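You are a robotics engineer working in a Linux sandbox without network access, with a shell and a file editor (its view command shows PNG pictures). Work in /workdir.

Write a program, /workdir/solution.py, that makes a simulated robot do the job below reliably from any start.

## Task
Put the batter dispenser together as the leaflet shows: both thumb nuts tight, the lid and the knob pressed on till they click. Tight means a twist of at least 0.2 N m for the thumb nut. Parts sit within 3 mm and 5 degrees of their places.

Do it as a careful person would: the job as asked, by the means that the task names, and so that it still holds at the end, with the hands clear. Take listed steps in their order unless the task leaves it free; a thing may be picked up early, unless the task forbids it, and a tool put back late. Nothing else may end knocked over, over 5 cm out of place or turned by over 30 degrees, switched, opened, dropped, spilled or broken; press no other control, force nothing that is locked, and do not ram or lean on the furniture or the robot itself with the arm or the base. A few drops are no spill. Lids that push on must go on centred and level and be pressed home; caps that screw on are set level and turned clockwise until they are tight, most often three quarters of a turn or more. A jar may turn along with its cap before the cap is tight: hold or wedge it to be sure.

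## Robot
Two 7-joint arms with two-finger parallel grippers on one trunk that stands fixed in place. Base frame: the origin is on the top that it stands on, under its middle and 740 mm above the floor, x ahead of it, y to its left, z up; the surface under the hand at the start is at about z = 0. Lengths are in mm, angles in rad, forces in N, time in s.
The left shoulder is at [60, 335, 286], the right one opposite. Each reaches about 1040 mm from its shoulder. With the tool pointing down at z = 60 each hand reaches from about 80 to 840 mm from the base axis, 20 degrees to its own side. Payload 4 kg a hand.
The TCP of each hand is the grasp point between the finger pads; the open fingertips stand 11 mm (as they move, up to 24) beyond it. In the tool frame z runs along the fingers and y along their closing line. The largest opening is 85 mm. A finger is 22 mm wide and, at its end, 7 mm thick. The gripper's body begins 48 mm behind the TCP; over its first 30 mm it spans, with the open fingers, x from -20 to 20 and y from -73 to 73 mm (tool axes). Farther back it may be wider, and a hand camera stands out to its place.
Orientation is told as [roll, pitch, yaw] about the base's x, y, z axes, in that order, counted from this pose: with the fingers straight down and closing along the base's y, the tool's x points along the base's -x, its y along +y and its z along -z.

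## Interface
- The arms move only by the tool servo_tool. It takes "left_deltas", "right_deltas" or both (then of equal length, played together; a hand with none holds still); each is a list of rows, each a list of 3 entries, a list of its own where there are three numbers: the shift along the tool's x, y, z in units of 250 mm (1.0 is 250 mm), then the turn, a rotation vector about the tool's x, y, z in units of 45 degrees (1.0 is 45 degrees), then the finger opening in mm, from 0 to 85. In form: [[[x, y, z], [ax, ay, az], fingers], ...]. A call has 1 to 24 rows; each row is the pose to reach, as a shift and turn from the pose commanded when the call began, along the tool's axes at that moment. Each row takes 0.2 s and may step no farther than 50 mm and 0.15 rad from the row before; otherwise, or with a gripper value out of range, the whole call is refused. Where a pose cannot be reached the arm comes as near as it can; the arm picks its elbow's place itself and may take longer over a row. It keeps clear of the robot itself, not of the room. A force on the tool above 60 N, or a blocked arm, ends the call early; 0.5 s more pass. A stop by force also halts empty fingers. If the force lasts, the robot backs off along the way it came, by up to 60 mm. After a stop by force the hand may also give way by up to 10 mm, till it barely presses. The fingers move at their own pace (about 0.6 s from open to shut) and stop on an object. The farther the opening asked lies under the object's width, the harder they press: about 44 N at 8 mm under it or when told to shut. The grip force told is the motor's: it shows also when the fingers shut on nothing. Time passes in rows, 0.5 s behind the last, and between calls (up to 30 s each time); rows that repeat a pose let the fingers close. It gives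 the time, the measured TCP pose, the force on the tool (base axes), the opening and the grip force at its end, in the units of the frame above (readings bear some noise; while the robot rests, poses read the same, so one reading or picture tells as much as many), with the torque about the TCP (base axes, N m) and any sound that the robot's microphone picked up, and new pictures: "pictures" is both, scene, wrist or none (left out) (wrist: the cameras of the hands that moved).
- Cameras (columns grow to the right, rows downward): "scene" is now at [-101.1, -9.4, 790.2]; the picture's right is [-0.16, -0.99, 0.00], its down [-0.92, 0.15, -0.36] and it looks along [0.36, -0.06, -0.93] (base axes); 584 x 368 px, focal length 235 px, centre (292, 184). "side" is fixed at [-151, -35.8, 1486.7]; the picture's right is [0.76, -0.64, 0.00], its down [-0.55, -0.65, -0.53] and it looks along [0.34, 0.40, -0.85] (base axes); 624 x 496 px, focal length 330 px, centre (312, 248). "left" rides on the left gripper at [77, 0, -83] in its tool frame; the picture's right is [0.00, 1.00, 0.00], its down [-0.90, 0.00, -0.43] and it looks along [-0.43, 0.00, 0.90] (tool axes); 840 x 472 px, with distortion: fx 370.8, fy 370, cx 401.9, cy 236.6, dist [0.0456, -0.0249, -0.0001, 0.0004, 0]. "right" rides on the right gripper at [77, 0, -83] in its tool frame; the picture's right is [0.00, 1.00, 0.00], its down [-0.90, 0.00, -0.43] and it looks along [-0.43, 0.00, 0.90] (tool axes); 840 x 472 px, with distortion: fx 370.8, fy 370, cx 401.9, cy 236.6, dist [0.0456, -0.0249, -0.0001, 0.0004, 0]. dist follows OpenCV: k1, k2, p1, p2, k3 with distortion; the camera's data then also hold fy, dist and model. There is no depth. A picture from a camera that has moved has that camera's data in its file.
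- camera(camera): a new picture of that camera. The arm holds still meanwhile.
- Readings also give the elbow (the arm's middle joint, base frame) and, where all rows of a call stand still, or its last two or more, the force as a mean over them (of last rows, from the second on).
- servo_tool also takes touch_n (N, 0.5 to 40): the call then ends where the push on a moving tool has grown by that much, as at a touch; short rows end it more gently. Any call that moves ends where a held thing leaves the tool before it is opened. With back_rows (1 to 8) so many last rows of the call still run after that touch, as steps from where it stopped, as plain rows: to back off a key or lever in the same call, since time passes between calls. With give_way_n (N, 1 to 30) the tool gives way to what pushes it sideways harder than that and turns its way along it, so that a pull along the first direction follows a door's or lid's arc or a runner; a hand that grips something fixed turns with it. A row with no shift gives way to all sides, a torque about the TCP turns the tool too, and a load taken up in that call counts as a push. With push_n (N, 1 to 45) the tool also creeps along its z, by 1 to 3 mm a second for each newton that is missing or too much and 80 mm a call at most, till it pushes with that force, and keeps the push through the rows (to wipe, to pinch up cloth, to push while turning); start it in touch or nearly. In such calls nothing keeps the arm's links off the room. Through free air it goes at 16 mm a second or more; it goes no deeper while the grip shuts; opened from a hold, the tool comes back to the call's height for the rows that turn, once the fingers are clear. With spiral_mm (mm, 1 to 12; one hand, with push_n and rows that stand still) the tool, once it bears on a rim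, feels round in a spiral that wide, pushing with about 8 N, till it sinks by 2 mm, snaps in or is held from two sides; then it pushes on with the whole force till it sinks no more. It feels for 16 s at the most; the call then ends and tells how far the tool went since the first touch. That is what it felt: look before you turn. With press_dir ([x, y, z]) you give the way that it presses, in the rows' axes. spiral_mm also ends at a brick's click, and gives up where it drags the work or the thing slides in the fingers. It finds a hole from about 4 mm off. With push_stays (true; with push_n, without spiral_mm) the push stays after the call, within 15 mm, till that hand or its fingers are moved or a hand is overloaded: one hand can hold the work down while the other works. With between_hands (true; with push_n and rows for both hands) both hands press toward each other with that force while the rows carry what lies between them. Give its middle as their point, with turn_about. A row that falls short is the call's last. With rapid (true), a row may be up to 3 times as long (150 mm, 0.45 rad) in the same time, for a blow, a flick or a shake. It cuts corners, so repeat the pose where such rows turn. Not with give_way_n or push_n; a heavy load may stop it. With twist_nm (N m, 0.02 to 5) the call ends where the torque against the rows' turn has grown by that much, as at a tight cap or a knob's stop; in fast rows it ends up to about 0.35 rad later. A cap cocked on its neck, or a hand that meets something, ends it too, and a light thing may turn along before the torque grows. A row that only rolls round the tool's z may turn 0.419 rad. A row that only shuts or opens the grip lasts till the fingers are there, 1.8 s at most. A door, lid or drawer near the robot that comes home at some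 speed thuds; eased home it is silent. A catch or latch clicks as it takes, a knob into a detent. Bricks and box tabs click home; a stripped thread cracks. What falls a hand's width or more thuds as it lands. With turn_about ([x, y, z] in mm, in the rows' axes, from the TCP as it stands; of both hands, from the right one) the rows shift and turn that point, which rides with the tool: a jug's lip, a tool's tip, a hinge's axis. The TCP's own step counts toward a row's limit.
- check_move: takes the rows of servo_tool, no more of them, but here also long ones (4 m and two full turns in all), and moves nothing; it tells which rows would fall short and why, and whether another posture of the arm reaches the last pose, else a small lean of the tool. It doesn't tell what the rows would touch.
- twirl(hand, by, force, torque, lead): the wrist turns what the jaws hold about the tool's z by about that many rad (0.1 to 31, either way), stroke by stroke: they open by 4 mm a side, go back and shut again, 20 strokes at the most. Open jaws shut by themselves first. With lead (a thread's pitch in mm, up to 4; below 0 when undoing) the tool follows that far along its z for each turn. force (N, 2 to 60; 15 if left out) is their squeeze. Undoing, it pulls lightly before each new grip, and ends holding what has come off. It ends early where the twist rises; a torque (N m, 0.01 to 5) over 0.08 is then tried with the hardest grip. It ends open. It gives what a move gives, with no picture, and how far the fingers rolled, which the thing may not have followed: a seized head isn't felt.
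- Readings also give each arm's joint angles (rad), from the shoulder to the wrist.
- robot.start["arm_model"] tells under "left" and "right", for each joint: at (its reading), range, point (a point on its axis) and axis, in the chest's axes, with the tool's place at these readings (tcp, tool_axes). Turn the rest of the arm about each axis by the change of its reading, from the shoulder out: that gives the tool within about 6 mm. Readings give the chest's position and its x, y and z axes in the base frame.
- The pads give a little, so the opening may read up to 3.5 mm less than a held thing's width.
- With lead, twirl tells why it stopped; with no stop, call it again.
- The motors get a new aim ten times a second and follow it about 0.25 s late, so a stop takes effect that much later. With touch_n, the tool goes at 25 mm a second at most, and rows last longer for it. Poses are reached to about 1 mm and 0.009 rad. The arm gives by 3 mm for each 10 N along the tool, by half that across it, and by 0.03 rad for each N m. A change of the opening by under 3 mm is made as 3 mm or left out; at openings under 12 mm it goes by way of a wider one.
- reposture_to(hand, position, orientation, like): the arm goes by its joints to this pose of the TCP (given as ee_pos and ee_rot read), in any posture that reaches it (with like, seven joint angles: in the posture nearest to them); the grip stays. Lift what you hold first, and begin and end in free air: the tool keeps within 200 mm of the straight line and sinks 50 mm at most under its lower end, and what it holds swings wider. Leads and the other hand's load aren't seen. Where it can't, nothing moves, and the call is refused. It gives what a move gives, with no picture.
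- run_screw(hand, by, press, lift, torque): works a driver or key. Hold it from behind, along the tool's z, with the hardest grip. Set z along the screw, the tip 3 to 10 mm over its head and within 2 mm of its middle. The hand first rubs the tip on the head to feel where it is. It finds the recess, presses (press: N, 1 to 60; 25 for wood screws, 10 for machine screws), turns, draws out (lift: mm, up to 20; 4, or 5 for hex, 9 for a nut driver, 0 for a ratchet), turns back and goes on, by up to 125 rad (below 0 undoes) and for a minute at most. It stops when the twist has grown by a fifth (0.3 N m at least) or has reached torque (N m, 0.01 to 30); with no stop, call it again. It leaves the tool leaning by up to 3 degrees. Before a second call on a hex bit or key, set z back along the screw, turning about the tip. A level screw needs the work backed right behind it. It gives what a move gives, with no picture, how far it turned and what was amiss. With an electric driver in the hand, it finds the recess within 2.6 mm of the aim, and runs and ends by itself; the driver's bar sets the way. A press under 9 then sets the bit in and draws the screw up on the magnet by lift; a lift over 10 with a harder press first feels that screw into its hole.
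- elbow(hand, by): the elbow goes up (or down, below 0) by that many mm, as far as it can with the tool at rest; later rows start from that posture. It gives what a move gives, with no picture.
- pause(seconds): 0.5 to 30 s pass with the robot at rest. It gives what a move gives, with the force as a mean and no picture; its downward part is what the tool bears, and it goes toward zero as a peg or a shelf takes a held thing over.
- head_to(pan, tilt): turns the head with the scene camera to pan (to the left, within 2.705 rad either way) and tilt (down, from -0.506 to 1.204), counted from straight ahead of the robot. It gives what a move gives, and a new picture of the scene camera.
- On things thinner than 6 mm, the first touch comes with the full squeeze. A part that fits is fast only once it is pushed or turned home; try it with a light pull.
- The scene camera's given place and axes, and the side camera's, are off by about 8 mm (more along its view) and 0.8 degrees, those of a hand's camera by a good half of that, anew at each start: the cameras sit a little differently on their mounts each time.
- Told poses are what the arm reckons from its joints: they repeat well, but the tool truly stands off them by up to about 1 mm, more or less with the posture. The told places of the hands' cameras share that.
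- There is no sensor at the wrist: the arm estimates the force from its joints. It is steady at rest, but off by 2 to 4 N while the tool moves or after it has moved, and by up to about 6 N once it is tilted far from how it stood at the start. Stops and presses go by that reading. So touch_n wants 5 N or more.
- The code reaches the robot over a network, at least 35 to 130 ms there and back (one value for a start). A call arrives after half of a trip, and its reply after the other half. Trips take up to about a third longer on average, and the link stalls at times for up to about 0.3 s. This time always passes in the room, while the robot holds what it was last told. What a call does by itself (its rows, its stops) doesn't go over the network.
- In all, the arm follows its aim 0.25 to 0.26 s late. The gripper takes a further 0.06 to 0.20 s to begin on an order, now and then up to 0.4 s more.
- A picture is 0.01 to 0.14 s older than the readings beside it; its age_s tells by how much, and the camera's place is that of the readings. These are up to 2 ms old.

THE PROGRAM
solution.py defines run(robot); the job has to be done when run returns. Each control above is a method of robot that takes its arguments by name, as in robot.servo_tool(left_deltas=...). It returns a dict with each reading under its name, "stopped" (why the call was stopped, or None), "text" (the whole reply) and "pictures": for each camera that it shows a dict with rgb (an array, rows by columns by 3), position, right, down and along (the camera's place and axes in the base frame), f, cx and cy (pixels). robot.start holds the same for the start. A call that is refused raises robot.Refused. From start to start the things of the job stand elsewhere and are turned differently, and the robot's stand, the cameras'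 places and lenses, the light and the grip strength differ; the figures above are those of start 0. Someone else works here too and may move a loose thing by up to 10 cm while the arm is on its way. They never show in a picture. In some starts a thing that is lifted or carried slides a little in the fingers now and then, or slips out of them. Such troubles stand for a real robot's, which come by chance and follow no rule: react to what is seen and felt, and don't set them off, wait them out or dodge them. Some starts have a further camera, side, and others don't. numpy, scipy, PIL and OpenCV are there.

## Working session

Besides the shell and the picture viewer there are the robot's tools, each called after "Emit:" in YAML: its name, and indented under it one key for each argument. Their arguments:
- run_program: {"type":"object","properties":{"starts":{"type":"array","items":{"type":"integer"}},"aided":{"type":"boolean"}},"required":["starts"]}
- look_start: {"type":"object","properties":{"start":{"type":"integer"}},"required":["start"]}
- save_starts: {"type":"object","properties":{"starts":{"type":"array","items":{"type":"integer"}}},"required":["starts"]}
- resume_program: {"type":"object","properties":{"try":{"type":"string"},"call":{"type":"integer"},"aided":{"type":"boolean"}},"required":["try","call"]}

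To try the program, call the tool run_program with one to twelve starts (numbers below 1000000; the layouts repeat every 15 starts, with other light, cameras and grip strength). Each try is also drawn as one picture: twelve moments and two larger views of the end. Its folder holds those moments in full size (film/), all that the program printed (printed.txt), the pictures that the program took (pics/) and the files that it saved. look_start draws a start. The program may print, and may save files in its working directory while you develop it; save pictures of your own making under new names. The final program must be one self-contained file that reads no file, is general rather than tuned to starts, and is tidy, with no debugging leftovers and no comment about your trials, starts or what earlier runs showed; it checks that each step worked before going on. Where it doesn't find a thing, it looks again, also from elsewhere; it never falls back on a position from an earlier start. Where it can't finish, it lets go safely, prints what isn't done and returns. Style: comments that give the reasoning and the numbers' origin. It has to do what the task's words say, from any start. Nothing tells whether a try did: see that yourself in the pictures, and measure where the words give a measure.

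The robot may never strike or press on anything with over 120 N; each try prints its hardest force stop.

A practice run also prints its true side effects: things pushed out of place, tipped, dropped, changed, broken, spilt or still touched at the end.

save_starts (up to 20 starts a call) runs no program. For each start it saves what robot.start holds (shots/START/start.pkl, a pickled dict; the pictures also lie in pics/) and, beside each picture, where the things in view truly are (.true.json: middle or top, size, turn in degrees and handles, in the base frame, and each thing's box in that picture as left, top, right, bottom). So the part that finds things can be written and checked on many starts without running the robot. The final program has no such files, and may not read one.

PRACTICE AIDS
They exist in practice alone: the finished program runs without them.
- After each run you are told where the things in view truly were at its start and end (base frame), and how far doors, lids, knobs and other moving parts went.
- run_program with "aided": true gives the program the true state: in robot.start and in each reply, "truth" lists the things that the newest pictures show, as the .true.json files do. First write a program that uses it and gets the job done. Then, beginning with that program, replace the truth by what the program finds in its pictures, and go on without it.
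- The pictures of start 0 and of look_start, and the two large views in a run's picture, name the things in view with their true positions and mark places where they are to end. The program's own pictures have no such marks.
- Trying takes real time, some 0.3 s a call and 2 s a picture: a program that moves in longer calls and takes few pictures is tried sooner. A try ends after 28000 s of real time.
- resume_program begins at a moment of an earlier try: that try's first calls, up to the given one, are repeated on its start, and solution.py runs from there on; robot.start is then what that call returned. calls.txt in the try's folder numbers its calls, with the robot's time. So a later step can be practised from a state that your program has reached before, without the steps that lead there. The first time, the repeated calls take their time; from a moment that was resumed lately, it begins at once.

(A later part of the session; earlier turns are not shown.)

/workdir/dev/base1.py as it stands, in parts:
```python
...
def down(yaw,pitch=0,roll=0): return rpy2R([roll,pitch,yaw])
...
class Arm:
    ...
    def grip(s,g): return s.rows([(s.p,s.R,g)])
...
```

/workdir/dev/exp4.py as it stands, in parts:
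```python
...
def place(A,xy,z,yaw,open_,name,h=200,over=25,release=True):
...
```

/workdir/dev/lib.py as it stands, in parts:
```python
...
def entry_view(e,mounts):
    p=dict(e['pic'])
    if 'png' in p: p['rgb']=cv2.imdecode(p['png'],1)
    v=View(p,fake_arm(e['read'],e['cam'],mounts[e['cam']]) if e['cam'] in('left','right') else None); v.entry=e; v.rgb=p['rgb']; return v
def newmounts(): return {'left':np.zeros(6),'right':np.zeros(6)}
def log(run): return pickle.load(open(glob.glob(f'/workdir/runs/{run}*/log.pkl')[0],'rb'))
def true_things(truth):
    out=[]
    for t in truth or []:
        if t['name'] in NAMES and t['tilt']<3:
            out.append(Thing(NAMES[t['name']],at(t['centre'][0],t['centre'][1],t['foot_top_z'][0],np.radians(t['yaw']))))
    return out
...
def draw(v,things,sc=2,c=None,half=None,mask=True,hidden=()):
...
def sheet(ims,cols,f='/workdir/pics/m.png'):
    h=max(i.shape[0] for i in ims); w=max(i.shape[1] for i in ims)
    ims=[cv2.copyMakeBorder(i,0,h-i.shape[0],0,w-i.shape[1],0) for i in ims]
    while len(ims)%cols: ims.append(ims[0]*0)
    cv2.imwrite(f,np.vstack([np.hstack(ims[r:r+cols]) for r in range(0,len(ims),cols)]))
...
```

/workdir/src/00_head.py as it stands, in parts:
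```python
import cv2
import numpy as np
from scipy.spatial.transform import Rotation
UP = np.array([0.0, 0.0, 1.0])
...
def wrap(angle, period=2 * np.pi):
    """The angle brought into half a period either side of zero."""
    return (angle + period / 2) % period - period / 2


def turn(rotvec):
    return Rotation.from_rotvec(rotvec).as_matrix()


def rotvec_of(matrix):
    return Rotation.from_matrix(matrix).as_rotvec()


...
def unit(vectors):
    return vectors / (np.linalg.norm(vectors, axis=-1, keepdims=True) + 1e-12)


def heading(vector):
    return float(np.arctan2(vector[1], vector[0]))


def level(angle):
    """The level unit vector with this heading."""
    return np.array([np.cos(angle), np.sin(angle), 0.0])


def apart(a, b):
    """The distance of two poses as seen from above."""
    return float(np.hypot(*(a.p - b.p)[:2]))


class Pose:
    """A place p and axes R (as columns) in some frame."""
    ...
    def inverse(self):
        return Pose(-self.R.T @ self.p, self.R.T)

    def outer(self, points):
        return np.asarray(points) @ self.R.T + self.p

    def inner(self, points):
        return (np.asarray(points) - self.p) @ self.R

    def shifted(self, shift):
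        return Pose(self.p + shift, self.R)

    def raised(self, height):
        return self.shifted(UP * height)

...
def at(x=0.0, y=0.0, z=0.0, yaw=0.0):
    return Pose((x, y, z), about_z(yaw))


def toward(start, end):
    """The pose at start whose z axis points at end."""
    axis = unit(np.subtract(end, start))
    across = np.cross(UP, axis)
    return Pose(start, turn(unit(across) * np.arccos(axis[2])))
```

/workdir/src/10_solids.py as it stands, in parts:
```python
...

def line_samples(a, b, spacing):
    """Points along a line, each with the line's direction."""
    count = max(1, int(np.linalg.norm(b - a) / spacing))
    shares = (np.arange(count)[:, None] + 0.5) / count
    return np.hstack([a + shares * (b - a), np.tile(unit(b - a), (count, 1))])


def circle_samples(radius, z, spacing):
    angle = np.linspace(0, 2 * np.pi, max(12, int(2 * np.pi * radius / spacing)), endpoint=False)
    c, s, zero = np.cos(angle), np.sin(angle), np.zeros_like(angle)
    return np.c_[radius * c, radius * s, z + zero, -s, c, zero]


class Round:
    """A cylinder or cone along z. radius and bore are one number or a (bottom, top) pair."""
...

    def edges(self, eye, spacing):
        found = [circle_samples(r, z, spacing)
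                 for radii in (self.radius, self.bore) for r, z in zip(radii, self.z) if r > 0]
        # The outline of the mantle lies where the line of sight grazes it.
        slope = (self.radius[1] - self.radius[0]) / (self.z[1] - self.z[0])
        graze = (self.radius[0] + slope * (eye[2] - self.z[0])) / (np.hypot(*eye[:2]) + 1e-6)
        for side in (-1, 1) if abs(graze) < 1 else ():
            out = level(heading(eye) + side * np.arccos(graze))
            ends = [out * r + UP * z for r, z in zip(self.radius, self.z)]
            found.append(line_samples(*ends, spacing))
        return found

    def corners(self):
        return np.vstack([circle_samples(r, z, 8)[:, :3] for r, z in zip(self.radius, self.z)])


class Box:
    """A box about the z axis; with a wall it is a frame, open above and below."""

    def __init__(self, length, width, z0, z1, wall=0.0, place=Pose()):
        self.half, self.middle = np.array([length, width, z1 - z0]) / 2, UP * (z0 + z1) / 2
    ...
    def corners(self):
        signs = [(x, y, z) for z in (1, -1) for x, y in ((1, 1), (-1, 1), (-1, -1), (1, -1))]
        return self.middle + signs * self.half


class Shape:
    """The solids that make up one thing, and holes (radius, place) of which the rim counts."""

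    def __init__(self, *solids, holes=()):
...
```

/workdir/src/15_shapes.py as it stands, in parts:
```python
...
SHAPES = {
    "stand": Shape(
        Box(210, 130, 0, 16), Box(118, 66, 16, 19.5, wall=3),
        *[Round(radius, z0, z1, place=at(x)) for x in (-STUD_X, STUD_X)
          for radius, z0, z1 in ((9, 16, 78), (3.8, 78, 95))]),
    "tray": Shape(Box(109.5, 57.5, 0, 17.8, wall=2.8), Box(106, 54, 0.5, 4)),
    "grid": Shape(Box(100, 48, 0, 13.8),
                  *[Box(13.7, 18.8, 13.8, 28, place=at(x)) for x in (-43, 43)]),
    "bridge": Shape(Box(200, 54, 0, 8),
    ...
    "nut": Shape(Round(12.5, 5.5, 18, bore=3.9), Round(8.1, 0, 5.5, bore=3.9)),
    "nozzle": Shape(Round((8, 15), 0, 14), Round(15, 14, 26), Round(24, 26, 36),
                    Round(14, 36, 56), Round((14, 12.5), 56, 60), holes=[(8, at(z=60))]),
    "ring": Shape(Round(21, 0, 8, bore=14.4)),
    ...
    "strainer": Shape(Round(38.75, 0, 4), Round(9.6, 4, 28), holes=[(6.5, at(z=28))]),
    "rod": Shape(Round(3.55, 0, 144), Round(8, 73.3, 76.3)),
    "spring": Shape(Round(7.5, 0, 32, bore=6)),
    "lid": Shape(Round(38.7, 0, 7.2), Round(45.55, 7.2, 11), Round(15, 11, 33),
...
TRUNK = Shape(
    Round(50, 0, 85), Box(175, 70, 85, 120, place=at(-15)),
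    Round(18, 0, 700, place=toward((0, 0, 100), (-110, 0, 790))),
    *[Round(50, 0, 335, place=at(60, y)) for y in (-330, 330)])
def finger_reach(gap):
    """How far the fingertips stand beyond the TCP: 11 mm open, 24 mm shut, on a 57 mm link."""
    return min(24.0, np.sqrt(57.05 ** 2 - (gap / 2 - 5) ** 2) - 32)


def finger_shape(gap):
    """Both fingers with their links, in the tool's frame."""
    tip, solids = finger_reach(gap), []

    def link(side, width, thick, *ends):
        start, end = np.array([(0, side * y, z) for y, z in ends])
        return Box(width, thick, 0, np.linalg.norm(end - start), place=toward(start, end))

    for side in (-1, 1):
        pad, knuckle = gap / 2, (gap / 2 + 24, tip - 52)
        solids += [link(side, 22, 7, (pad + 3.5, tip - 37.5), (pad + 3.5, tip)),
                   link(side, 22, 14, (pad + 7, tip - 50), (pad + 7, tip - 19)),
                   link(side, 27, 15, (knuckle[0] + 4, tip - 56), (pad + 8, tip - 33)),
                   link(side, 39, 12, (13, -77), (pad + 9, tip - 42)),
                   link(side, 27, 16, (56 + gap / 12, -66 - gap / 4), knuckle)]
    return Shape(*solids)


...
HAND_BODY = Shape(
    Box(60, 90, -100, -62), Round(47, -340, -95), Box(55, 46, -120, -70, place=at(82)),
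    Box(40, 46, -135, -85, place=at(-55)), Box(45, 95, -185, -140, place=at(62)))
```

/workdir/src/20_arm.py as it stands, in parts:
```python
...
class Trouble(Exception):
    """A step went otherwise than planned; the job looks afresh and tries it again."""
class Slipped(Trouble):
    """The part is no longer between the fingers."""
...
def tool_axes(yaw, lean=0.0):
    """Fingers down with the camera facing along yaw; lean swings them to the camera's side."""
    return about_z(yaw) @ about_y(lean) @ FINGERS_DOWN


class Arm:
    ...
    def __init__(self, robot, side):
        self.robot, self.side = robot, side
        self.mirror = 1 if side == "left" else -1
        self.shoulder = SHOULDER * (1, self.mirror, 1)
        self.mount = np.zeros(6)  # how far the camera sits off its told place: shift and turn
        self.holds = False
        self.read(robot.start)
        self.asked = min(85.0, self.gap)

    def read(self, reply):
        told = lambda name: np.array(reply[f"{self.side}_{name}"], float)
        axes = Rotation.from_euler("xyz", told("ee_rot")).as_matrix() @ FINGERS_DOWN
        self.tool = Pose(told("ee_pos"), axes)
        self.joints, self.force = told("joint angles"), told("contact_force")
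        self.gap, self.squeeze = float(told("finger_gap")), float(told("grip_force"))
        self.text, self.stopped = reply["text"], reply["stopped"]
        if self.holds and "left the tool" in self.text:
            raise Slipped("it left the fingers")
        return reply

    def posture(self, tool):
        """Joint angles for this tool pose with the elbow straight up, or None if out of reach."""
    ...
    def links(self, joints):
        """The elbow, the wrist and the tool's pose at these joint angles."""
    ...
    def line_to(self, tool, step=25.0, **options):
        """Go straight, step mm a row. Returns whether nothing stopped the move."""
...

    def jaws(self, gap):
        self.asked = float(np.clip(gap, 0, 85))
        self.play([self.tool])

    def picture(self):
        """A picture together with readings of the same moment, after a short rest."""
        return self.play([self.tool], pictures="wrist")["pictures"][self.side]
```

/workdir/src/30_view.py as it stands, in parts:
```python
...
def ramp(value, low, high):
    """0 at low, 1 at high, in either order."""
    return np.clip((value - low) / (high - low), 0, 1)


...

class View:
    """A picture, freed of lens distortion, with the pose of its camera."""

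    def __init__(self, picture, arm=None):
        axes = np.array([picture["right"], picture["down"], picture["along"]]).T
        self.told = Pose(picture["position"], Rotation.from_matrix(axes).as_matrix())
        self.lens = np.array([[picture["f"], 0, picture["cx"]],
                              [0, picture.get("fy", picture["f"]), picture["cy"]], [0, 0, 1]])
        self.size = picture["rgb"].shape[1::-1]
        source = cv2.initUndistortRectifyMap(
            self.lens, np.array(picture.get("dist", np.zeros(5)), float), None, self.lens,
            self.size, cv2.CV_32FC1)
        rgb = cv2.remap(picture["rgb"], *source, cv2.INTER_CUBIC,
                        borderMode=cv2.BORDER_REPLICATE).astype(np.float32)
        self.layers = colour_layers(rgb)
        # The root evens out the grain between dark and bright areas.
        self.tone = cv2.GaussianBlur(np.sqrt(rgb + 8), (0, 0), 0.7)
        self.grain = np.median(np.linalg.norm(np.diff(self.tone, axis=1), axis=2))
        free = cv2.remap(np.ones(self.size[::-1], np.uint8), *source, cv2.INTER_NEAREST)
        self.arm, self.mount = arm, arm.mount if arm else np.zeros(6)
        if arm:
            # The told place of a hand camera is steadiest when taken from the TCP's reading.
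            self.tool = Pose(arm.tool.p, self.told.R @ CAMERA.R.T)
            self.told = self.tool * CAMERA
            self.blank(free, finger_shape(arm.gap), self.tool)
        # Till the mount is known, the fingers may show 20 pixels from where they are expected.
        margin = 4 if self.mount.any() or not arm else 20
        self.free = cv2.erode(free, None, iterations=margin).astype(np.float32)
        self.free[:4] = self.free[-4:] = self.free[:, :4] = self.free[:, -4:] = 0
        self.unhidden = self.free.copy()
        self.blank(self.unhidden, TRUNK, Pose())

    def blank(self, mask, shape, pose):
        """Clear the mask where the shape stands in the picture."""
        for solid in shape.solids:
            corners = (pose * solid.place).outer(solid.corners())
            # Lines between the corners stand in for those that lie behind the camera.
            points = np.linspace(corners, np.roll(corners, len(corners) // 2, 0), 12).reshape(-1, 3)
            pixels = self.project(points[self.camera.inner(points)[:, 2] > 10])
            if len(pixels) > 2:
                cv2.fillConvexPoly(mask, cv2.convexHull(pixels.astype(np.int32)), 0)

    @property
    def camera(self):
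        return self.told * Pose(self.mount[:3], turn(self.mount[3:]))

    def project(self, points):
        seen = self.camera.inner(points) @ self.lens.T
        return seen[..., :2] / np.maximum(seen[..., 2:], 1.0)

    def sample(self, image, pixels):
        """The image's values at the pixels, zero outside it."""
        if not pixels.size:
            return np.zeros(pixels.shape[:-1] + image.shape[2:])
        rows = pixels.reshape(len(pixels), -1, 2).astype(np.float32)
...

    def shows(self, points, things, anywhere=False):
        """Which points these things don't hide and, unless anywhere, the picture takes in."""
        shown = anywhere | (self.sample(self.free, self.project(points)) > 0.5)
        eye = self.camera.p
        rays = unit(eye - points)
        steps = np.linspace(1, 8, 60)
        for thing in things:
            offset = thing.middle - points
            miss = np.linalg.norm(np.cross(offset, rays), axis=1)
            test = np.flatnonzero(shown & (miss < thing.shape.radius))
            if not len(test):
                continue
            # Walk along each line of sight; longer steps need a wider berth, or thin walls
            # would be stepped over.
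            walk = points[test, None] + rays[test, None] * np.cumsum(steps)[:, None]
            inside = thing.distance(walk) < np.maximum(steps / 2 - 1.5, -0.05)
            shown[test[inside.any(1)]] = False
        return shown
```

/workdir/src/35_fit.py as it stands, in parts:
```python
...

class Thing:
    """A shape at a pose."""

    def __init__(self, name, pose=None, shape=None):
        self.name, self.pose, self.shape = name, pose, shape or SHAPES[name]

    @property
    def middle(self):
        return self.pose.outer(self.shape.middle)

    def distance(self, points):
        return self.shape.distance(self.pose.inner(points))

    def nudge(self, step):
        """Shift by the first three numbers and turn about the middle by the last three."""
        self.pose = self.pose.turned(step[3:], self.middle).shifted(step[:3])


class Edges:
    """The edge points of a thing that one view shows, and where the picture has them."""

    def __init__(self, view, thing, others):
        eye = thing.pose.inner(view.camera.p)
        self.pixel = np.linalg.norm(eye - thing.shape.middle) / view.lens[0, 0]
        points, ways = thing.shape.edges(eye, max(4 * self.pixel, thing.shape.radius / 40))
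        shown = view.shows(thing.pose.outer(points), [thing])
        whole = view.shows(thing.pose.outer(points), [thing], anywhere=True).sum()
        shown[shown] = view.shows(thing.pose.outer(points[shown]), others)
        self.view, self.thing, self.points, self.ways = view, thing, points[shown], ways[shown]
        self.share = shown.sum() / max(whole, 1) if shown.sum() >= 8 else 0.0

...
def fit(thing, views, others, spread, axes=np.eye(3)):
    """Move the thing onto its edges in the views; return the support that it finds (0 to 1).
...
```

View /workdir/pics/m.png

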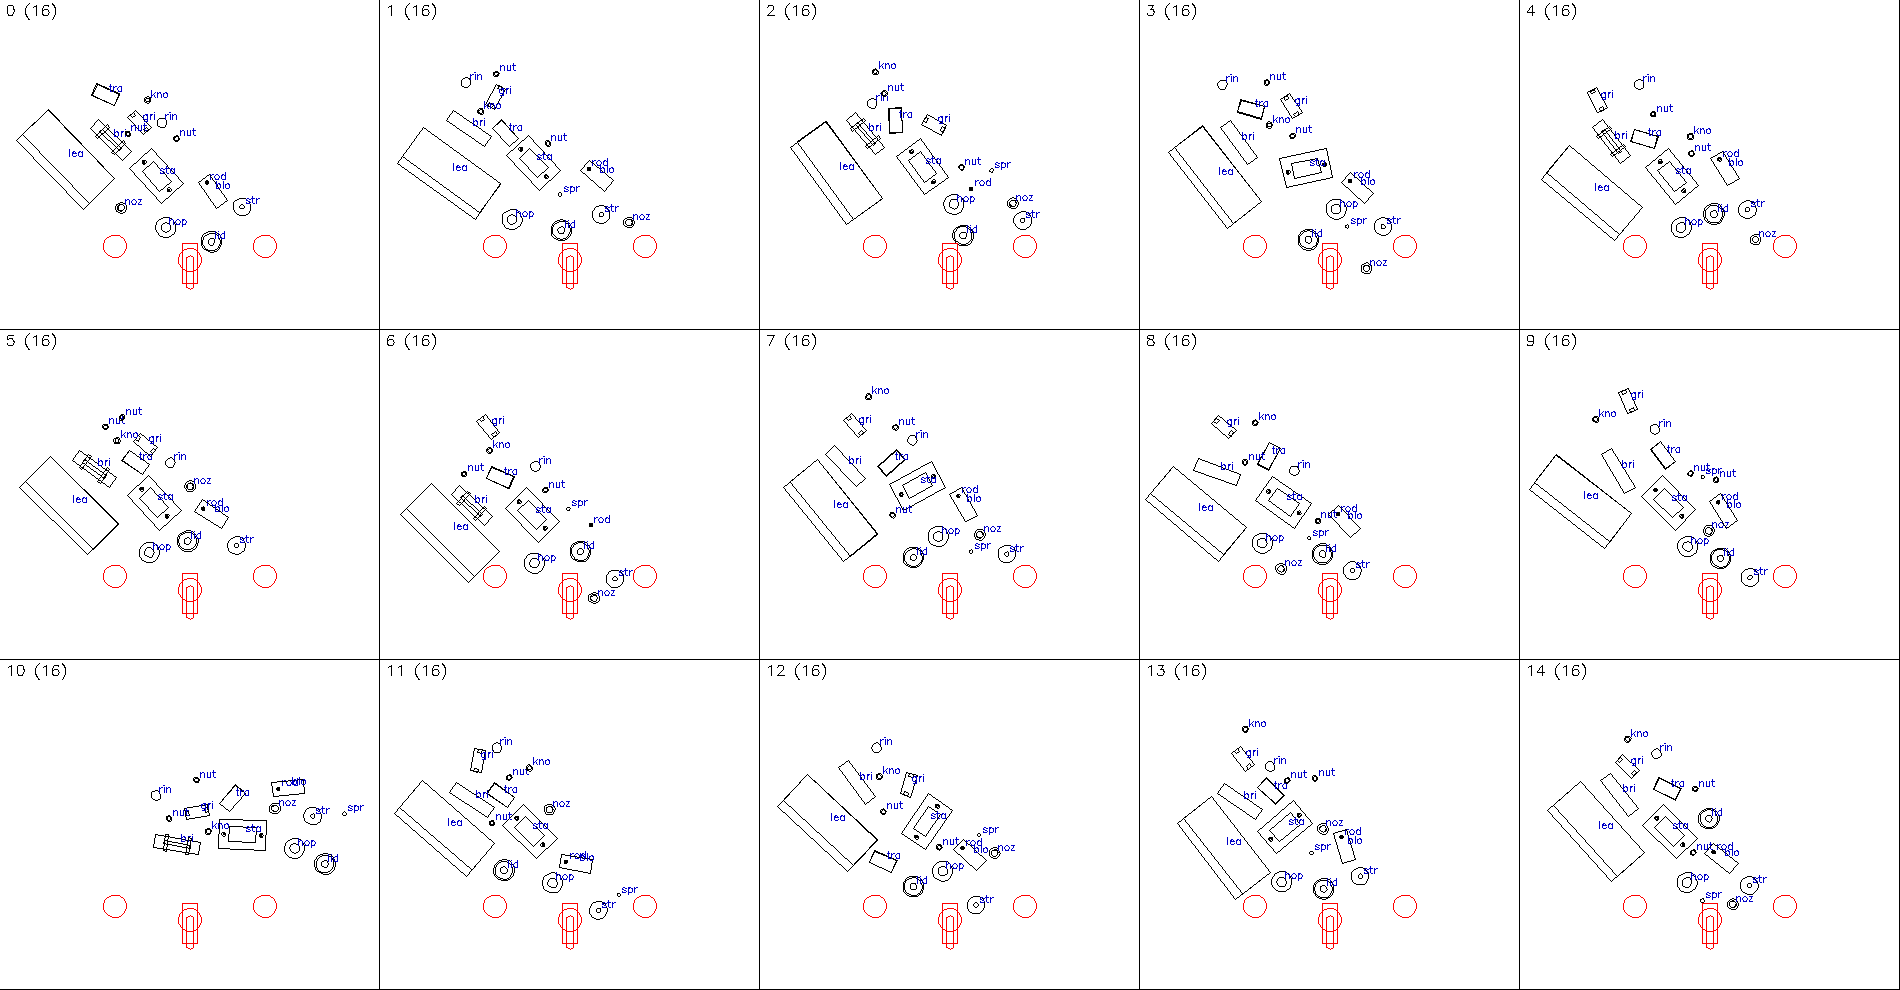

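```bash
cd /workdir && python - <<'E'
import re
def sub(f,a,b,n=1):
    s=open(f).read(); assert s.count(a)>=1,(f,a); open(f,'w').write(s.replace(a,b) if n==0 else s.replace(a,b,n))
f='src/00_head.py'
sub(f,"import cv2\n","from functools import lru_cache\nfrom typing import NamedTuple\n\nimport cv2\n")
f='src/10_solids.py'
sub(f,'''        return np.vstack([circle_samples(r, z, 8)[:, :3] for r, z in zip(self.radius, self.z)])
''','''        return np.vstack([circle_samples(r, z, 8)[:, :3] for r, z in zip(self.radius, self.z)])

    def skin(self, spacing):
        heights = np.linspace(*self.z, int((self.z[1] - self.z[0]) / spacing) + 2)
        return np.vstack([circle_samples(np.interp(z, self.z, self.radius), z, spacing)[:, :3]
                          for z in heights])
''')
sub(f,'''        return self.middle + signs * self.half
''','''        return self.middle + signs * self.half

    def skin(self, spacing):
        signs = grid_of(*[np.linspace(-1, 1, int(2 * half / spacing) + 2) for half in self.half])
        return self.middle + signs[np.abs(signs).max(1) == 1] * self.half
''')
sub(f,'''def line_samples(''','''def grid_of(*axes):
    """All combinations of the values, one to a row."""
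    return np.stack(np.meshgrid(*axes, indexing="ij"), -1).reshape(-1, len(axes))


def line_samples(''')
sub(f,'''    def edges(self, eye, spacing):
        """Points on the edges seen''','''    @lru_cache(maxsize=64)
    def skin(self, spacing):
        """Points all over the outside, at most spacing apart."""
        return np.vstack([solid.place.outer(solid.skin(spacing)) for solid in self.solids])

    def edges(self, eye, spacing):
        """Points on the edges seen''')
f='src/15_shapes.py'
sub(f,"Box(210, 130, 0, 16), Box(118, 66, 16, 19.5, wall=3),","Box(208.6, 128, 0, 15.7), Box(118, 65, 15.7, 18.5, wall=2),")
sub(f,"((9, 16, 78), (3.8, 78, 95))","((8.8, 15.7, 78), (3.2, 78, 94.6))")
sub(f,"Box(109.5, 57.5, 0, 17.8, wall=2.8), Box(106, 54, 0.5, 4)","Box(109, 57, 0, 18, wall=2.1), Box(106, 54, 0.5, 4)")
sub(f,"Box(100, 48, 0, 13.8)","Box(100, 48, 0, 14)")
sub(f,"Box(13.7, 18.8, 13.8, 28","Box(13.5, 18.5, 14, 28")
sub(f,"Round((8, 15), 0, 14), Round(15, 14, 26)","Round((6, 15), 0, 18), Round(15, 18, 26)")
sub(f,"Round(14, 36, 56), Round((14, 12.5), 56, 60), holes=[(8, at(z=60))]","Round(14, 36, 54), Round((14, 12.3), 54, 60), holes=[(9.4, at(z=60))]")
sub(f,"Round(8, 73.3, 76.3)","Round(8, 76, 79.5)")
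sub(f,"Round(7.5, 0, 32, bore=6)","Round(7.1, 0, 32, bore=5.8)")
sub(f,"def finger_shape(gap):","@lru_cache(maxsize=None)\ndef finger_shape(gap):")
f='src/20_arm.py'
sub(f,'''        self.holds = False
''','''        self.load = self.carry = None  # the thing that it holds, and its pose in the tool's frame
''')
sub(f,'''        if self.holds and "left the tool" in self.text:
            raise Slipped("it left the fingers")
        return reply
''','''        if self.load:
            self.load.pose = self.tool * self.carry
            if "left the tool" in self.text:
                raise Slipped("it left the fingers")
        return reply

    def hold(self, thing):
        """Note that the thing, as it stands now, rides with the tool."""
        self.load, self.carry = thing, self.tool.inverse() * thing.pose

    def tool_for(self, pose):
        """The tool's pose that puts the load at this pose."""
        return pose * self.carry.inverse()

    def station(self, swing, radius, height, lean=0.0):
        """A tool pose round the shoulder, with swing counted toward the arm's own side."""
        way = swing * self.mirror
        return Pose(self.shoulder * (1, 1, 0) + level(way) * radius + UP * height,
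                    tool_axes(way + np.pi, lean))
''')
sub(f,'''    def jaws(self, gap):''','''    def settle_at(self, tool):
        """Go to the pose and take out the millimetre by which a move misses."""
        for _ in range(4):
            if not self.line_to(tool):
                raise Trouble(f"the {self.side} arm met something")
            if np.linalg.norm(self.tool.p - tool.p) < 0.25:
                return

    def jaws(self, gap):''')
f='src/30_view.py'
s=open(f).read()
i=s.index('    def shows(self')
s=s[:i]+'''    def shows(self, points, things):
        """Which points the picture takes in, unhidden by these things."""
        shown = self.sample(self.free, self.project(points)) > 0.5
        shown[shown] = in_sight(self.camera.p, points[shown], things)
        return shown
'''
s=s.replace('''class View:''','''def in_sight(eye, points, things):
    """Which points these things don't hide from the eye."""
    shown, rays, steps = np.ones(len(points), bool), unit(eye - points), np.linspace(1, 8, 60)
    for thing in things:
        miss = np.linalg.norm(np.cross(thing.middle - points, rays), axis=1)
        test = np.flatnonzero(shown & (miss < thing.shape.radius))
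        if len(test):
            # Walk along each line of sight; longer steps need a wider berth, or thin walls
            # would be stepped over.
            walk = points[test, None] + rays[test, None] * np.cumsum(steps)[:, None]
            inside = thing.distance(walk) < np.maximum(steps / 2 - 1.5, -0.05)
            shown[test[inside.any(1)]] = False
    return shown


class View:''')
s=s.replace("finger_shape(arm.gap), self.tool)","finger_shape(round(arm.gap)), self.tool)")
s=s.replace('''        self.blank(self.unhidden, TRUNK, Pose())
''','''        self.blank(self.unhidden, TRUNK, Pose())
        self.riders = [Thing(arm.load.name, arm.load.pose)] if arm and arm.load else []
        for rider in self.riders:
            self.blank(self.unhidden, rider.shape, rider.pose)
''')
open(f,'w').write(s)
f='src/35_fit.py'
s=open(f).read()
i=s.index('class Thing:'); j=s.index('class Edges:')
thing=s[i:j]; s=s[:i]+s[j:]
s=s.replace('''        shown = view.shows(thing.pose.outer(points), [thing])
        whole = view.shows(thing.pose.outer(points), [thing], anywhere=True).sum()
        shown[shown] = view.shows(thing.pose.outer(points[shown]), others)
''','''        shown = in_sight(view.camera.p, thing.pose.outer(points), [thing])
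        whole = shown.sum()
        others = others + [rider for rider in view.riders if rider.name != thing.name]
        shown[shown] = view.shows(thing.pose.outer(points[shown]), others)
''')
open(f,'w').write(s)
open('src/10_solids.py','a').write('\n\n'+thing.rstrip()+'\n')
E
cat > src/45_plan.py <<'E'


# ---------------------------------------------------------------- planning

class Grip(NamedTuple):
    """How a part is taken. The fingers close along the y axis of one of the places."""
    tips: float  # height of the fingertips over the part's bottom
    width: float  # opening that the fingers read on it
    opening: float  # on the way in
    ask: float = 0.0  # opening asked for to hold it; only soft parts get less than a full squeeze
    places: tuple = (Pose(),)
    lean: float = 0.55  # the most that the tool may lean when it sets the part in (rad)


GRIPS = {
    "tray": Grip(6, 57, 72, places=(Pose(), at(-25), at(25))),
    "grid": Grip(15.5, 18.8, 33, places=(at(43), at(-43))),
    "bridge": Grip(-4, 54, 70, places=(Pose(), at(z=5))),
    "nut": Grip(5, 25.5, 40, lean=0.0),
    "nozzle": Grip(41, 28, 44),
    "ring": Grip(1.5, 40.5, 56, ask=39.5, lean=0.1),
    "hopper": Grip(80, 5.3, 24, places=(at(y=41.6), at(y=-41.6))),
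    "strainer": Grip(13, 18.7, 34),
    "rod": Grip(112, 7.3, 28),
    "spring": Grip(14, 14.7, 30, ask=11),
    "lid": Grip(14, 29.7, 46),
    "knob": Grip(12, 27.3, 42),
}
LEANS = (0.0, 0.09, 0.2, 0.35, 0.52, 0.8)
RELEASE = 9.0  # mm by which the fingers open to let go
FAR = 40.0  # clearances beyond this are all alike


class Plan(NamedTuple):
    """Who moves a part and how: the tool's pose in the part's frame, and by how much that
    frame is turned about its own axis at either end."""
    arm: Arm
    hold: Pose
    take_turn: float
    put_turn: float


def hold_on(grip, place, lean):
    """The tool's pose on a part: the pads cross the place's axis 8 mm up from their ends."""
    axes = tool_axes(0, lean)
    tips = UP * (grip.tips + 11 * abs(np.sin(lean))) + 8 * axes[:, 2] * (1, 1, 0)
    return place * Pose(tips - finger_reach(grip.width) * axes[:, 2], axes)


def limb(start, end, radius):
    return Round(radius, -radius, np.linalg.norm(end - start) + radius, place=toward(start, end))


def room(arm, tool, gap, things, load=None):
    """The clearance (mm) that the arm has at this tool pose, with a load given in its frame."""
    joints = arm.posture(tool)
    if joints is None:
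        return -np.inf
    elbow, wrist, _ = arm.links(joints)
    # Points with the berth that each needs: the hand's body is known less well than the fingers,
    # and the arm's links are 50 mm thick.
    groups = [(tool.outer(finger_shape(round(gap)).skin(7)), 0),
              (tool.outer(HAND_BODY.skin(16)), 8),
              (np.linspace(elbow, wrist, 10), 60),
              (np.linspace(elbow, (elbow + arm.shoulder) / 2, 6), 60)]
    if load:
        groups.append(((tool * load.pose).outer(load.shape.skin(8)), 0))
    points = np.vstack([group for group, _ in groups])
    berth = np.concatenate([np.full(len(group), extra) for group, extra in groups])
    if (points[:, 2] - berth).min() < -1:
        return -np.inf
    least = FAR
    for thing in things:
        near = np.linalg.norm(points - thing.middle, axis=1) < thing.shape.radius + berth + least
        if near.any():
            least = min(least, (thing.distance(points[near]) - berth[near]).min())
    return least


def best_turn(arm, name, pose, hold, gap, things, lift):
    """The turn of the part's frame that leaves the hand most room to come down on it by lift.

    Returns a score, which is below zero if there is no such turn, and the turn.
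    """
    best = (-1.0, 0.0)
    for spin in np.arange(0, 2 * np.pi, np.pi if name in OBLONG else np.pi / 12):
        tool = pose * at(yaw=spin) * hold
        joints = arm.posture(tool)
        if joints is None or tool.R[2, 2] > -0.5:
            continue
        # A wrist in mid range and a bent elbow leave freedom for looking and correcting.
        ease = 3 - 0.5 * abs(joints[6]) - 3 * ramp(joints[3], 0.7, 0.3)
        clear = 20.0
        for height in np.linspace(0, lift, 5):
            clear = min(clear, room(arm, tool.raised(height), gap, things))
            if clear < 1 or clear + ease < best[0]:
                break
        else:
            best = (clear + ease, spin)
    return best


def way_is_clear(arm, stops, things, margin):
    """Whether the arm gets through these joint angles, going evenly from each to the next."""
    load = arm.load and Thing(arm.load.name, arm.carry)
    for start, end in zip(stops, stops[1:]):
        for joints in np.linspace(start, end, int(np.abs(end - start).max() / 0.07) + 3)[1:]:
            if room(arm, arm.links(joints)[2], arm.asked, things, load) < margin:
                return False
    return True


def lifted(arm, tool, height):
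    """The tool brought up to this height, and drawn toward mid reach as far as that takes."""
    out = (tool.p - arm.shoulder) * (1, 1, 0)
    for share in np.linspace(0, 1, 12):
        pose = tool.raised(max(0, height - tool.p[2])).shifted(share * (420 * unit(out) - out))
        if arm.posture(pose) is not None:
            return pose
    return arm.station(heading(out) * arm.mirror, 420, height)


def route(arm, goal, things, lowest):
    """Joint angles that lead to the goal: up, across at the lowest clear height, and down."""
    load = arm.load and Thing(arm.load.name, arm.carry)
    ends = [room(arm, tool, arm.asked, things, load) for tool in (arm.tool, goal)]
    for margin in (25, 10):
        margin = min(margin, max(min(ends) - 3, 1))
        for height in np.arange(lowest, 520, 40):
            for detour in ([], [arm.station(0, 420, height)]):
                tools = [lifted(arm, arm.tool, height), *detour, lifted(arm, goal, height), goal]
                stops = [arm.joints] + [arm.posture(tool) for tool in tools]
                if all(s is not None for s in stops) and way_is_clear(arm, stops, things, margin):
                    return stops
    raise Trouble(f"no clear way for the {arm.side} arm")
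E
cat > src/40_find.py <<'E'


# ---------------------------------------------------------------- finding things on the table

COLOURS = {
    "stand": "grey", "tray": "black", "grid": "white", "bridge": "grey", "nut": "black",
    "nozzle": "teal", "ring": "red", "hopper": "grey", "strainer": "white", "rod": "grey",
    "spring": "grey", "lid": "teal", "knob": "black", "block": "wood", "leaflet": "grey"}
OBLONG = ("stand", "tray", "grid", "bridge", "block", "rest", "leaflet")


def is_round(name, pose):
    """Whether turning the thing about the vertical leaves it looking the same."""
    return name not in OBLONG and abs(pose.R[2, 2]) > 0.98


def disc(centre, radius):
    """A round area, as a polygon."""
    return centre[:2] + circle_samples(radius, 0, radius / 3)[:, :2]


def inside(area, points):
    """How far each point lies inside the polygon."""
    outline = area.astype(np.float32)
    return np.array([cv2.pointPolygonTest(outline, (float(p[0]), float(p[1])), True)
                     for p in points])


class Chart:
    """A grid of square cells over an area, onto which pictures are thrown."""

    def __init__(self, area, border, cell):
        self.corner, self.cell = area.min(0) - border, cell
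        self.size = tuple(((area.max(0) + border - self.corner) / cell).astype(int).tolist())

    def mask(self, area):
        outline = ((area - self.corner) / self.cell).astype(np.int32)
        return cv2.fillConvexPoly(np.zeros(self.size[::-1], np.float32), outline, 1)

    def colour(self, views, masks, colour, height):
        """The colour at this height, as the mean of the views that show each cell."""
        total, count = np.zeros((2, *self.size[::-1]), np.float32)
        for view, mask in zip(views, masks):
            camera = view.camera
            plane = np.c_[(self.cell, 0, 0), (0, self.cell, 0),
                          np.r_[self.corner, height] - camera.p]
            seen, value = (cv2.warpPerspective(image, view.lens @ camera.R.T @ plane, self.size,
                                               flags=cv2.INTER_LINEAR | cv2.WARP_INVERSE_MAP)
                           for image in (mask, view.layers[colour]))
            total, count = total + seen * value, count + seen
        return total / np.maximum(count, 0.5)


def table_outline(view):
    """The table top as a polygon: the hull of the large patches that have its colour."""
    chart = Chart(disc(np.array([300.0, 0]), 1100), 0, 10)
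    top = (chart.colour([view], [view.unhidden], "table", 0) > 0.5).astype(np.uint8)
    _, labels, stats, _ = cv2.connectedComponentsWithStats(cv2.erode(top, None))
    sizes = stats[1:, cv2.CC_STAT_AREA]
    if not len(sizes):
        raise Trouble("the table isn't in view")
    cells = np.argwhere(np.isin(labels, 1 + np.flatnonzero(sizes > 0.05 * sizes.max())))
    return chart.corner + chart.cell * cv2.convexHull(cells[:, ::-1].astype(np.int32))[:, 0]


def open_ground(view, table, things):
    """The mask of what the view shows of the table, apart from the things already known."""
    mask = np.ones_like(view.unhidden)
    view.blank(mask, np.vstack([np.c_[table, np.full(len(table), z)] for z in (0, 30)]))
    mask = view.unhidden * (1 - mask)
    for thing in things:
        view.blank_shape(mask, thing.shape, thing.pose)
    return cv2.erode(mask, None, iterations=2)


def candidates(name, rest, views, masks, area, count):
    """Where in area the thing, lying as rest says, best covers its own colour.

    Each comes with its merit: the colour's mean inside the outline less that just outside.
    """
    shape = SHAPES[name]
    chart = Chart(area, shape.radius, max(2.0, shape.radius / 30))
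    # From above, the outline is that of the widest section.
    rest = rest.shifted(-rest.outer(shape.middle) * (1, 1, 0))
    corners = rest.outer(shape.corners)
    wide = np.hypot(*corners[:, :2].T)
    colour = chart.colour(views, masks, COLOURS[name], corners[wide > 0.97 * wide.max(), 2].max())
    half = int(wide.max() / chart.cell) + 7
    yaws = [0.0] if is_round(name, rest) else np.linspace(0, np.pi, 30, endpoint=False)
    merits = []
    for yaw in yaws:
        body = np.zeros((2 * half + 1,) * 2, np.float32)
        for solid in shape.solids:
            outline = (at(yaw=yaw) * rest * solid.place).outer(solid.corners())[:, :2]
            outline = np.rint(outline / chart.cell + half).astype(np.int32)
            cv2.fillConvexPoly(body, cv2.convexHull(outline), 1)
        halo = cv2.dilate(body, None, iterations=5) - cv2.dilate(body, None)
        merits.append(cv2.filter2D(colour, -1, body / body.sum() - halo / halo.sum()))
    best, found = np.max(merits, 0) * chart.mask(area), []
    while len(found) < count and best.max() > 0.1:
        row, column = np.unravel_index(best.argmax(), best.shape)
        yaw = yaws[np.argmax([merit[row, column] for merit in merits])]
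        x, y = chart.corner + chart.cell * np.array([column, row])
        # An outline doesn't tell a thing's two ends apart, unless they are alike.
        ends = (0, np.pi) if name in ("block", "leaflet") or rest.tilt > 0.2 else (0,)
        found += [(float(best.max()), at(x, y, 0, yaw + end) * rest) for end in ends]
        cv2.circle(best, (int(column), int(row)), int(max(15, wide.max() / 2) / chart.cell), 0, -1)
    return found


def judge(thing, views, others, reach):
    """Fit the thing in the views that show it best, each by itself; return the mean support."""
    sightings = sorted((Edges(view, thing, others) for view in views),
                       key=lambda e: -e.share ** 2 / e.pixel)
    spin = 0 if is_round(thing.name, thing.pose) else 0.1
    copies, supports = [], []
    for e in sightings[:3]:
        if e.share > 0.3:
            copies.append(Thing(thing.name, thing.pose))
            supports.append(fit(copies[-1], [e.view], others, (reach, reach, 0, 0, 0, spin)))
    if not copies:
        return 0.0
    spin = np.mean([rotvec_of(copy.pose.R @ thing.pose.R.T) for copy in copies], 0)
    thing.nudge(np.r_[np.mean([copy.middle for copy in copies], 0) - thing.middle, spin])
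    return float(np.mean(supports))


def overlap(thing, others):
    """How deep the thing would stand in any of the others."""
    points = thing.pose.outer(thing.shape.skin(6))
    return max([0.0] + [-other.distance(points).min() for other in others
                        if np.linalg.norm(other.middle - thing.middle)
                        < other.shape.radius + thing.shape.radius])


def find(name, rests, views, table, area, others):
    """The likeliest pose of the named thing in area, and how sure that is (0 to 1)."""
    masks = [open_ground(view, table, others) for view in views]
    best = (0.0, None)
    for rest in rests:
        for merit, pose in candidates(name, rest, views, masks, area, 4):
            thing = Thing(name, pose)
            support = judge(thing, views, others, max(8, thing.shape.radius / 9))
            score = support * ramp(merit, 0, 0.3)
            if score > best[0] and overlap(thing, others) < 6:
                best = (score, thing.pose)
    return best
E
python - <<'E'
f='/workdir/src/30_view.py'
s=open(f).read()
i=s.index('    def blank(self'); j=s.index('    @property\n    def camera')
s=s[:i]+'''    def blank(self, mask, corners):
        """Clear the mask where the hull of these corners stands in the picture."""
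        # Lines between the corners stand in for those that lie behind the camera.
        points = np.vstack([np.linspace(corners, np.roll(corners, by, 0), 12).reshape(-1, 3)
                            for by in (1, len(corners) // 2)])
        pixels = self.project(points[self.camera.inner(points)[:, 2] > 10])
        if len(pixels) > 2:
            cv2.fillConvexPoly(mask, cv2.convexHull(pixels.astype(np.int32)), 0)

    def blank_shape(self, mask, shape, pose):
        for solid in shape.solids:
            self.blank(mask, (pose * solid.place).outer(solid.corners()))

'''+s[j:]
s=s.replace('self.blank(free, finger','self.blank_shape(free, finger').replace('self.blank(self.unhidden,','self.blank_shape(self.unhidden,')
open(f,'w').write(s)
E
cat > /tmp/t1.py <<'E'
exec(open('/workdir/dev/lib.py').read())
for run in ('010_start0','010_start10'):
    L=log(run); M=newmounts(); V=[entry_view(e,M) for e in L]
    T={}
    for e in L:
        for t in true_things(e['truth']): T[(t.name,tuple(t.pose.p))]=t
    table=table_outline(V[-1]); W=V[:-1]
    known=[]
    for name in ['stand','leaflet','block','hopper','lid','bridge','strainer','tray','grid','nozzle','ring','knob','nut','nut','rod','spring']:
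        t0=time.time()
        if name=='rod':
            b=[k for k in known if k.name=='block'][0]; th=Thing('rod',b.pose*at(45)); sc=judge(th,W,known,8); pose=th.pose
        else: sc,pose=find(name,[at(z=14 if name=='bridge' else 0)],W,table,table,known)
        if pose is None: print(name,'none'); continue
        known.append(Thing(name,pose))
        if name=='bridge': known.append(Thing('rest',pose.raised(-14)))
        tr=min([t for t in T.values() if t.name==name],key=lambda t:apart(t.pose,pose),default=None)
        print(name,round(sc,2),pose.p,'err',(pose.p-tr.pose.p)[:2] if tr else None, round(np.degrees(wrap(pose.yaw-tr.pose.yaw)),1) if tr and name in OBLONG else '','%.1fs'%(time.time()-t0))
E
python /tmp/t1.py
```

```text
stand 0.65 [372.49 149.02   0.  ] err [3.49 2.02] -0.6 1.4s
leaflet 0.76 [441.05 548.02   0.  ] err [-0.95  1.02] -0.1 0.6s
block 0.73 [306.48 -99.63   0.  ] err [3.48 0.37] -179.9 0.7s
hopper 0.72 [148.32 107.35   0.  ] err [5.32 1.35]  0.6s
lid 0.71 [ 81.88 -93.35   0.  ] err [1.88 1.65]  0.4s
bridge 0.72 [531.02 350.86  14.  ] err [2.02 1.86] -0.2 0.7s
strainer 0.73 [ 237.43 -230.32    0.  ] err [ 3.43 -1.32]  0.4s
tray 0.62 [731.46 373.47   0.  ] err [4.46 2.47] 179.8 0.9s
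grid 0.69 [607.41 223.45   0.  ] err [2.41 0.45] -0.2 1.0s
nozzle 0.59 [230.63 305.43   0.  ] err [0.63 2.43]  0.6s
ring 0.91 [605.94 123.02   0.  ] err [ 2.94 -0.98]  0.4s
knob 0.79 [706.05 187.18   0.  ] err [2.05 1.18]  0.4s
nut 0.69 [537.05  58.42   0.  ] err [ 3.05 -0.58]  0.4s
nut 0.68 [556.78 274.15   0.  ] err [1.78 1.15]  0.4s
rod 0.19 [ 269.45 -126.46    0.  ] err [-70.55 -52.46]  0.0s
spring 0.58 [215.22 -74.51   0.  ] err [3.22 1.49]  0.3s
stand 0.67 [ 375.75 -231.25   -0.  ] err [ 0.75 -0.25] -0.1 1.1s
leaflet 0.2 [133.1  -60.78   0.  ] err [ -38.9  -112.78] -29.4 0.8s
block 0.67 [ 580.64 -433.97    0.  ] err [-0.36 -0.97] -0.1 0.5s
hopper 0.63 [ 310.86 -461.15    0.  ] err [-4.14 -0.15]  0.5s
lid 0.72 [ 243.79 -595.41    0.  ] err [-2.21 -1.41]  0.3s
bridge 0.74 [332.9   55.18  14.  ] err [ 0.9  -0.82] -0.3 0.6s
strainer 0.77 [ 455.61 -543.08    0.  ] err [-1.39 -3.08]  0.4s
tray 0.62 [ 536.53 -188.16    0.  ] err [ 0.53 -1.16] -0.7 0.9s
grid 0.71 [476.89 -32.58   0.  ] err [ 0.89 -1.58] -179.8 0.8s
nozzle 0.62 [ 491.87 -376.57    0.  ] err [ 0.87 -2.57]  0.5s
ring 0.89 [548.51 147.69   0.  ] err [ 1.51 -2.31]  0.3s
knob 0.8 [389.55 -82.9    0.  ] err [ 0.55 -1.9 ]  0.3s
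nut 0.75 [448.11  90.27   0.  ] err [ 2.11 -1.73]  0.3s
nut 0.73 [617.08 -29.51   0.  ] err [ 1.08 -0.51]  0.4s
rod 0.77 [ 576.6  -389.86    0.  ] err [-0.4  -1.86]  0.0s
spring 0.42 [ -12.32 -375.88    0.  ] err [-480.32  304.12]  0.3s
```

```bash
cd /workdir && cat > /tmp/t2.py <<'E'
exec(open('/workdir/dev/lib.py').read())
L=log('010_start10'); M=newmounts(); V=[entry_view(e,M) for e in L]
T={}
for e in L:
    for t in true_things(e['truth']): T[(t.name,tuple(t.pose.p))]=t
lf=[t for t in T.values() if t.name=='leaflet']; print([(t.pose.p,np.degrees(t.pose.yaw)) for t in lf])
ims=[cv2.resize(draw(v,lf,1),None,fx=.6,fy=.6,interpolation=cv2.INTER_AREA) for v in [V[i] for i in (0,3,5,6,7,10,12,13)]]+[cv2.resize(draw(V[-1],lf,1),(504,283))]
sheet(ims,3)
E
python /tmp/t2.py
```

```text
[(array([172.,  52.,   0.]), np.float64(89.00000000000001))]
```

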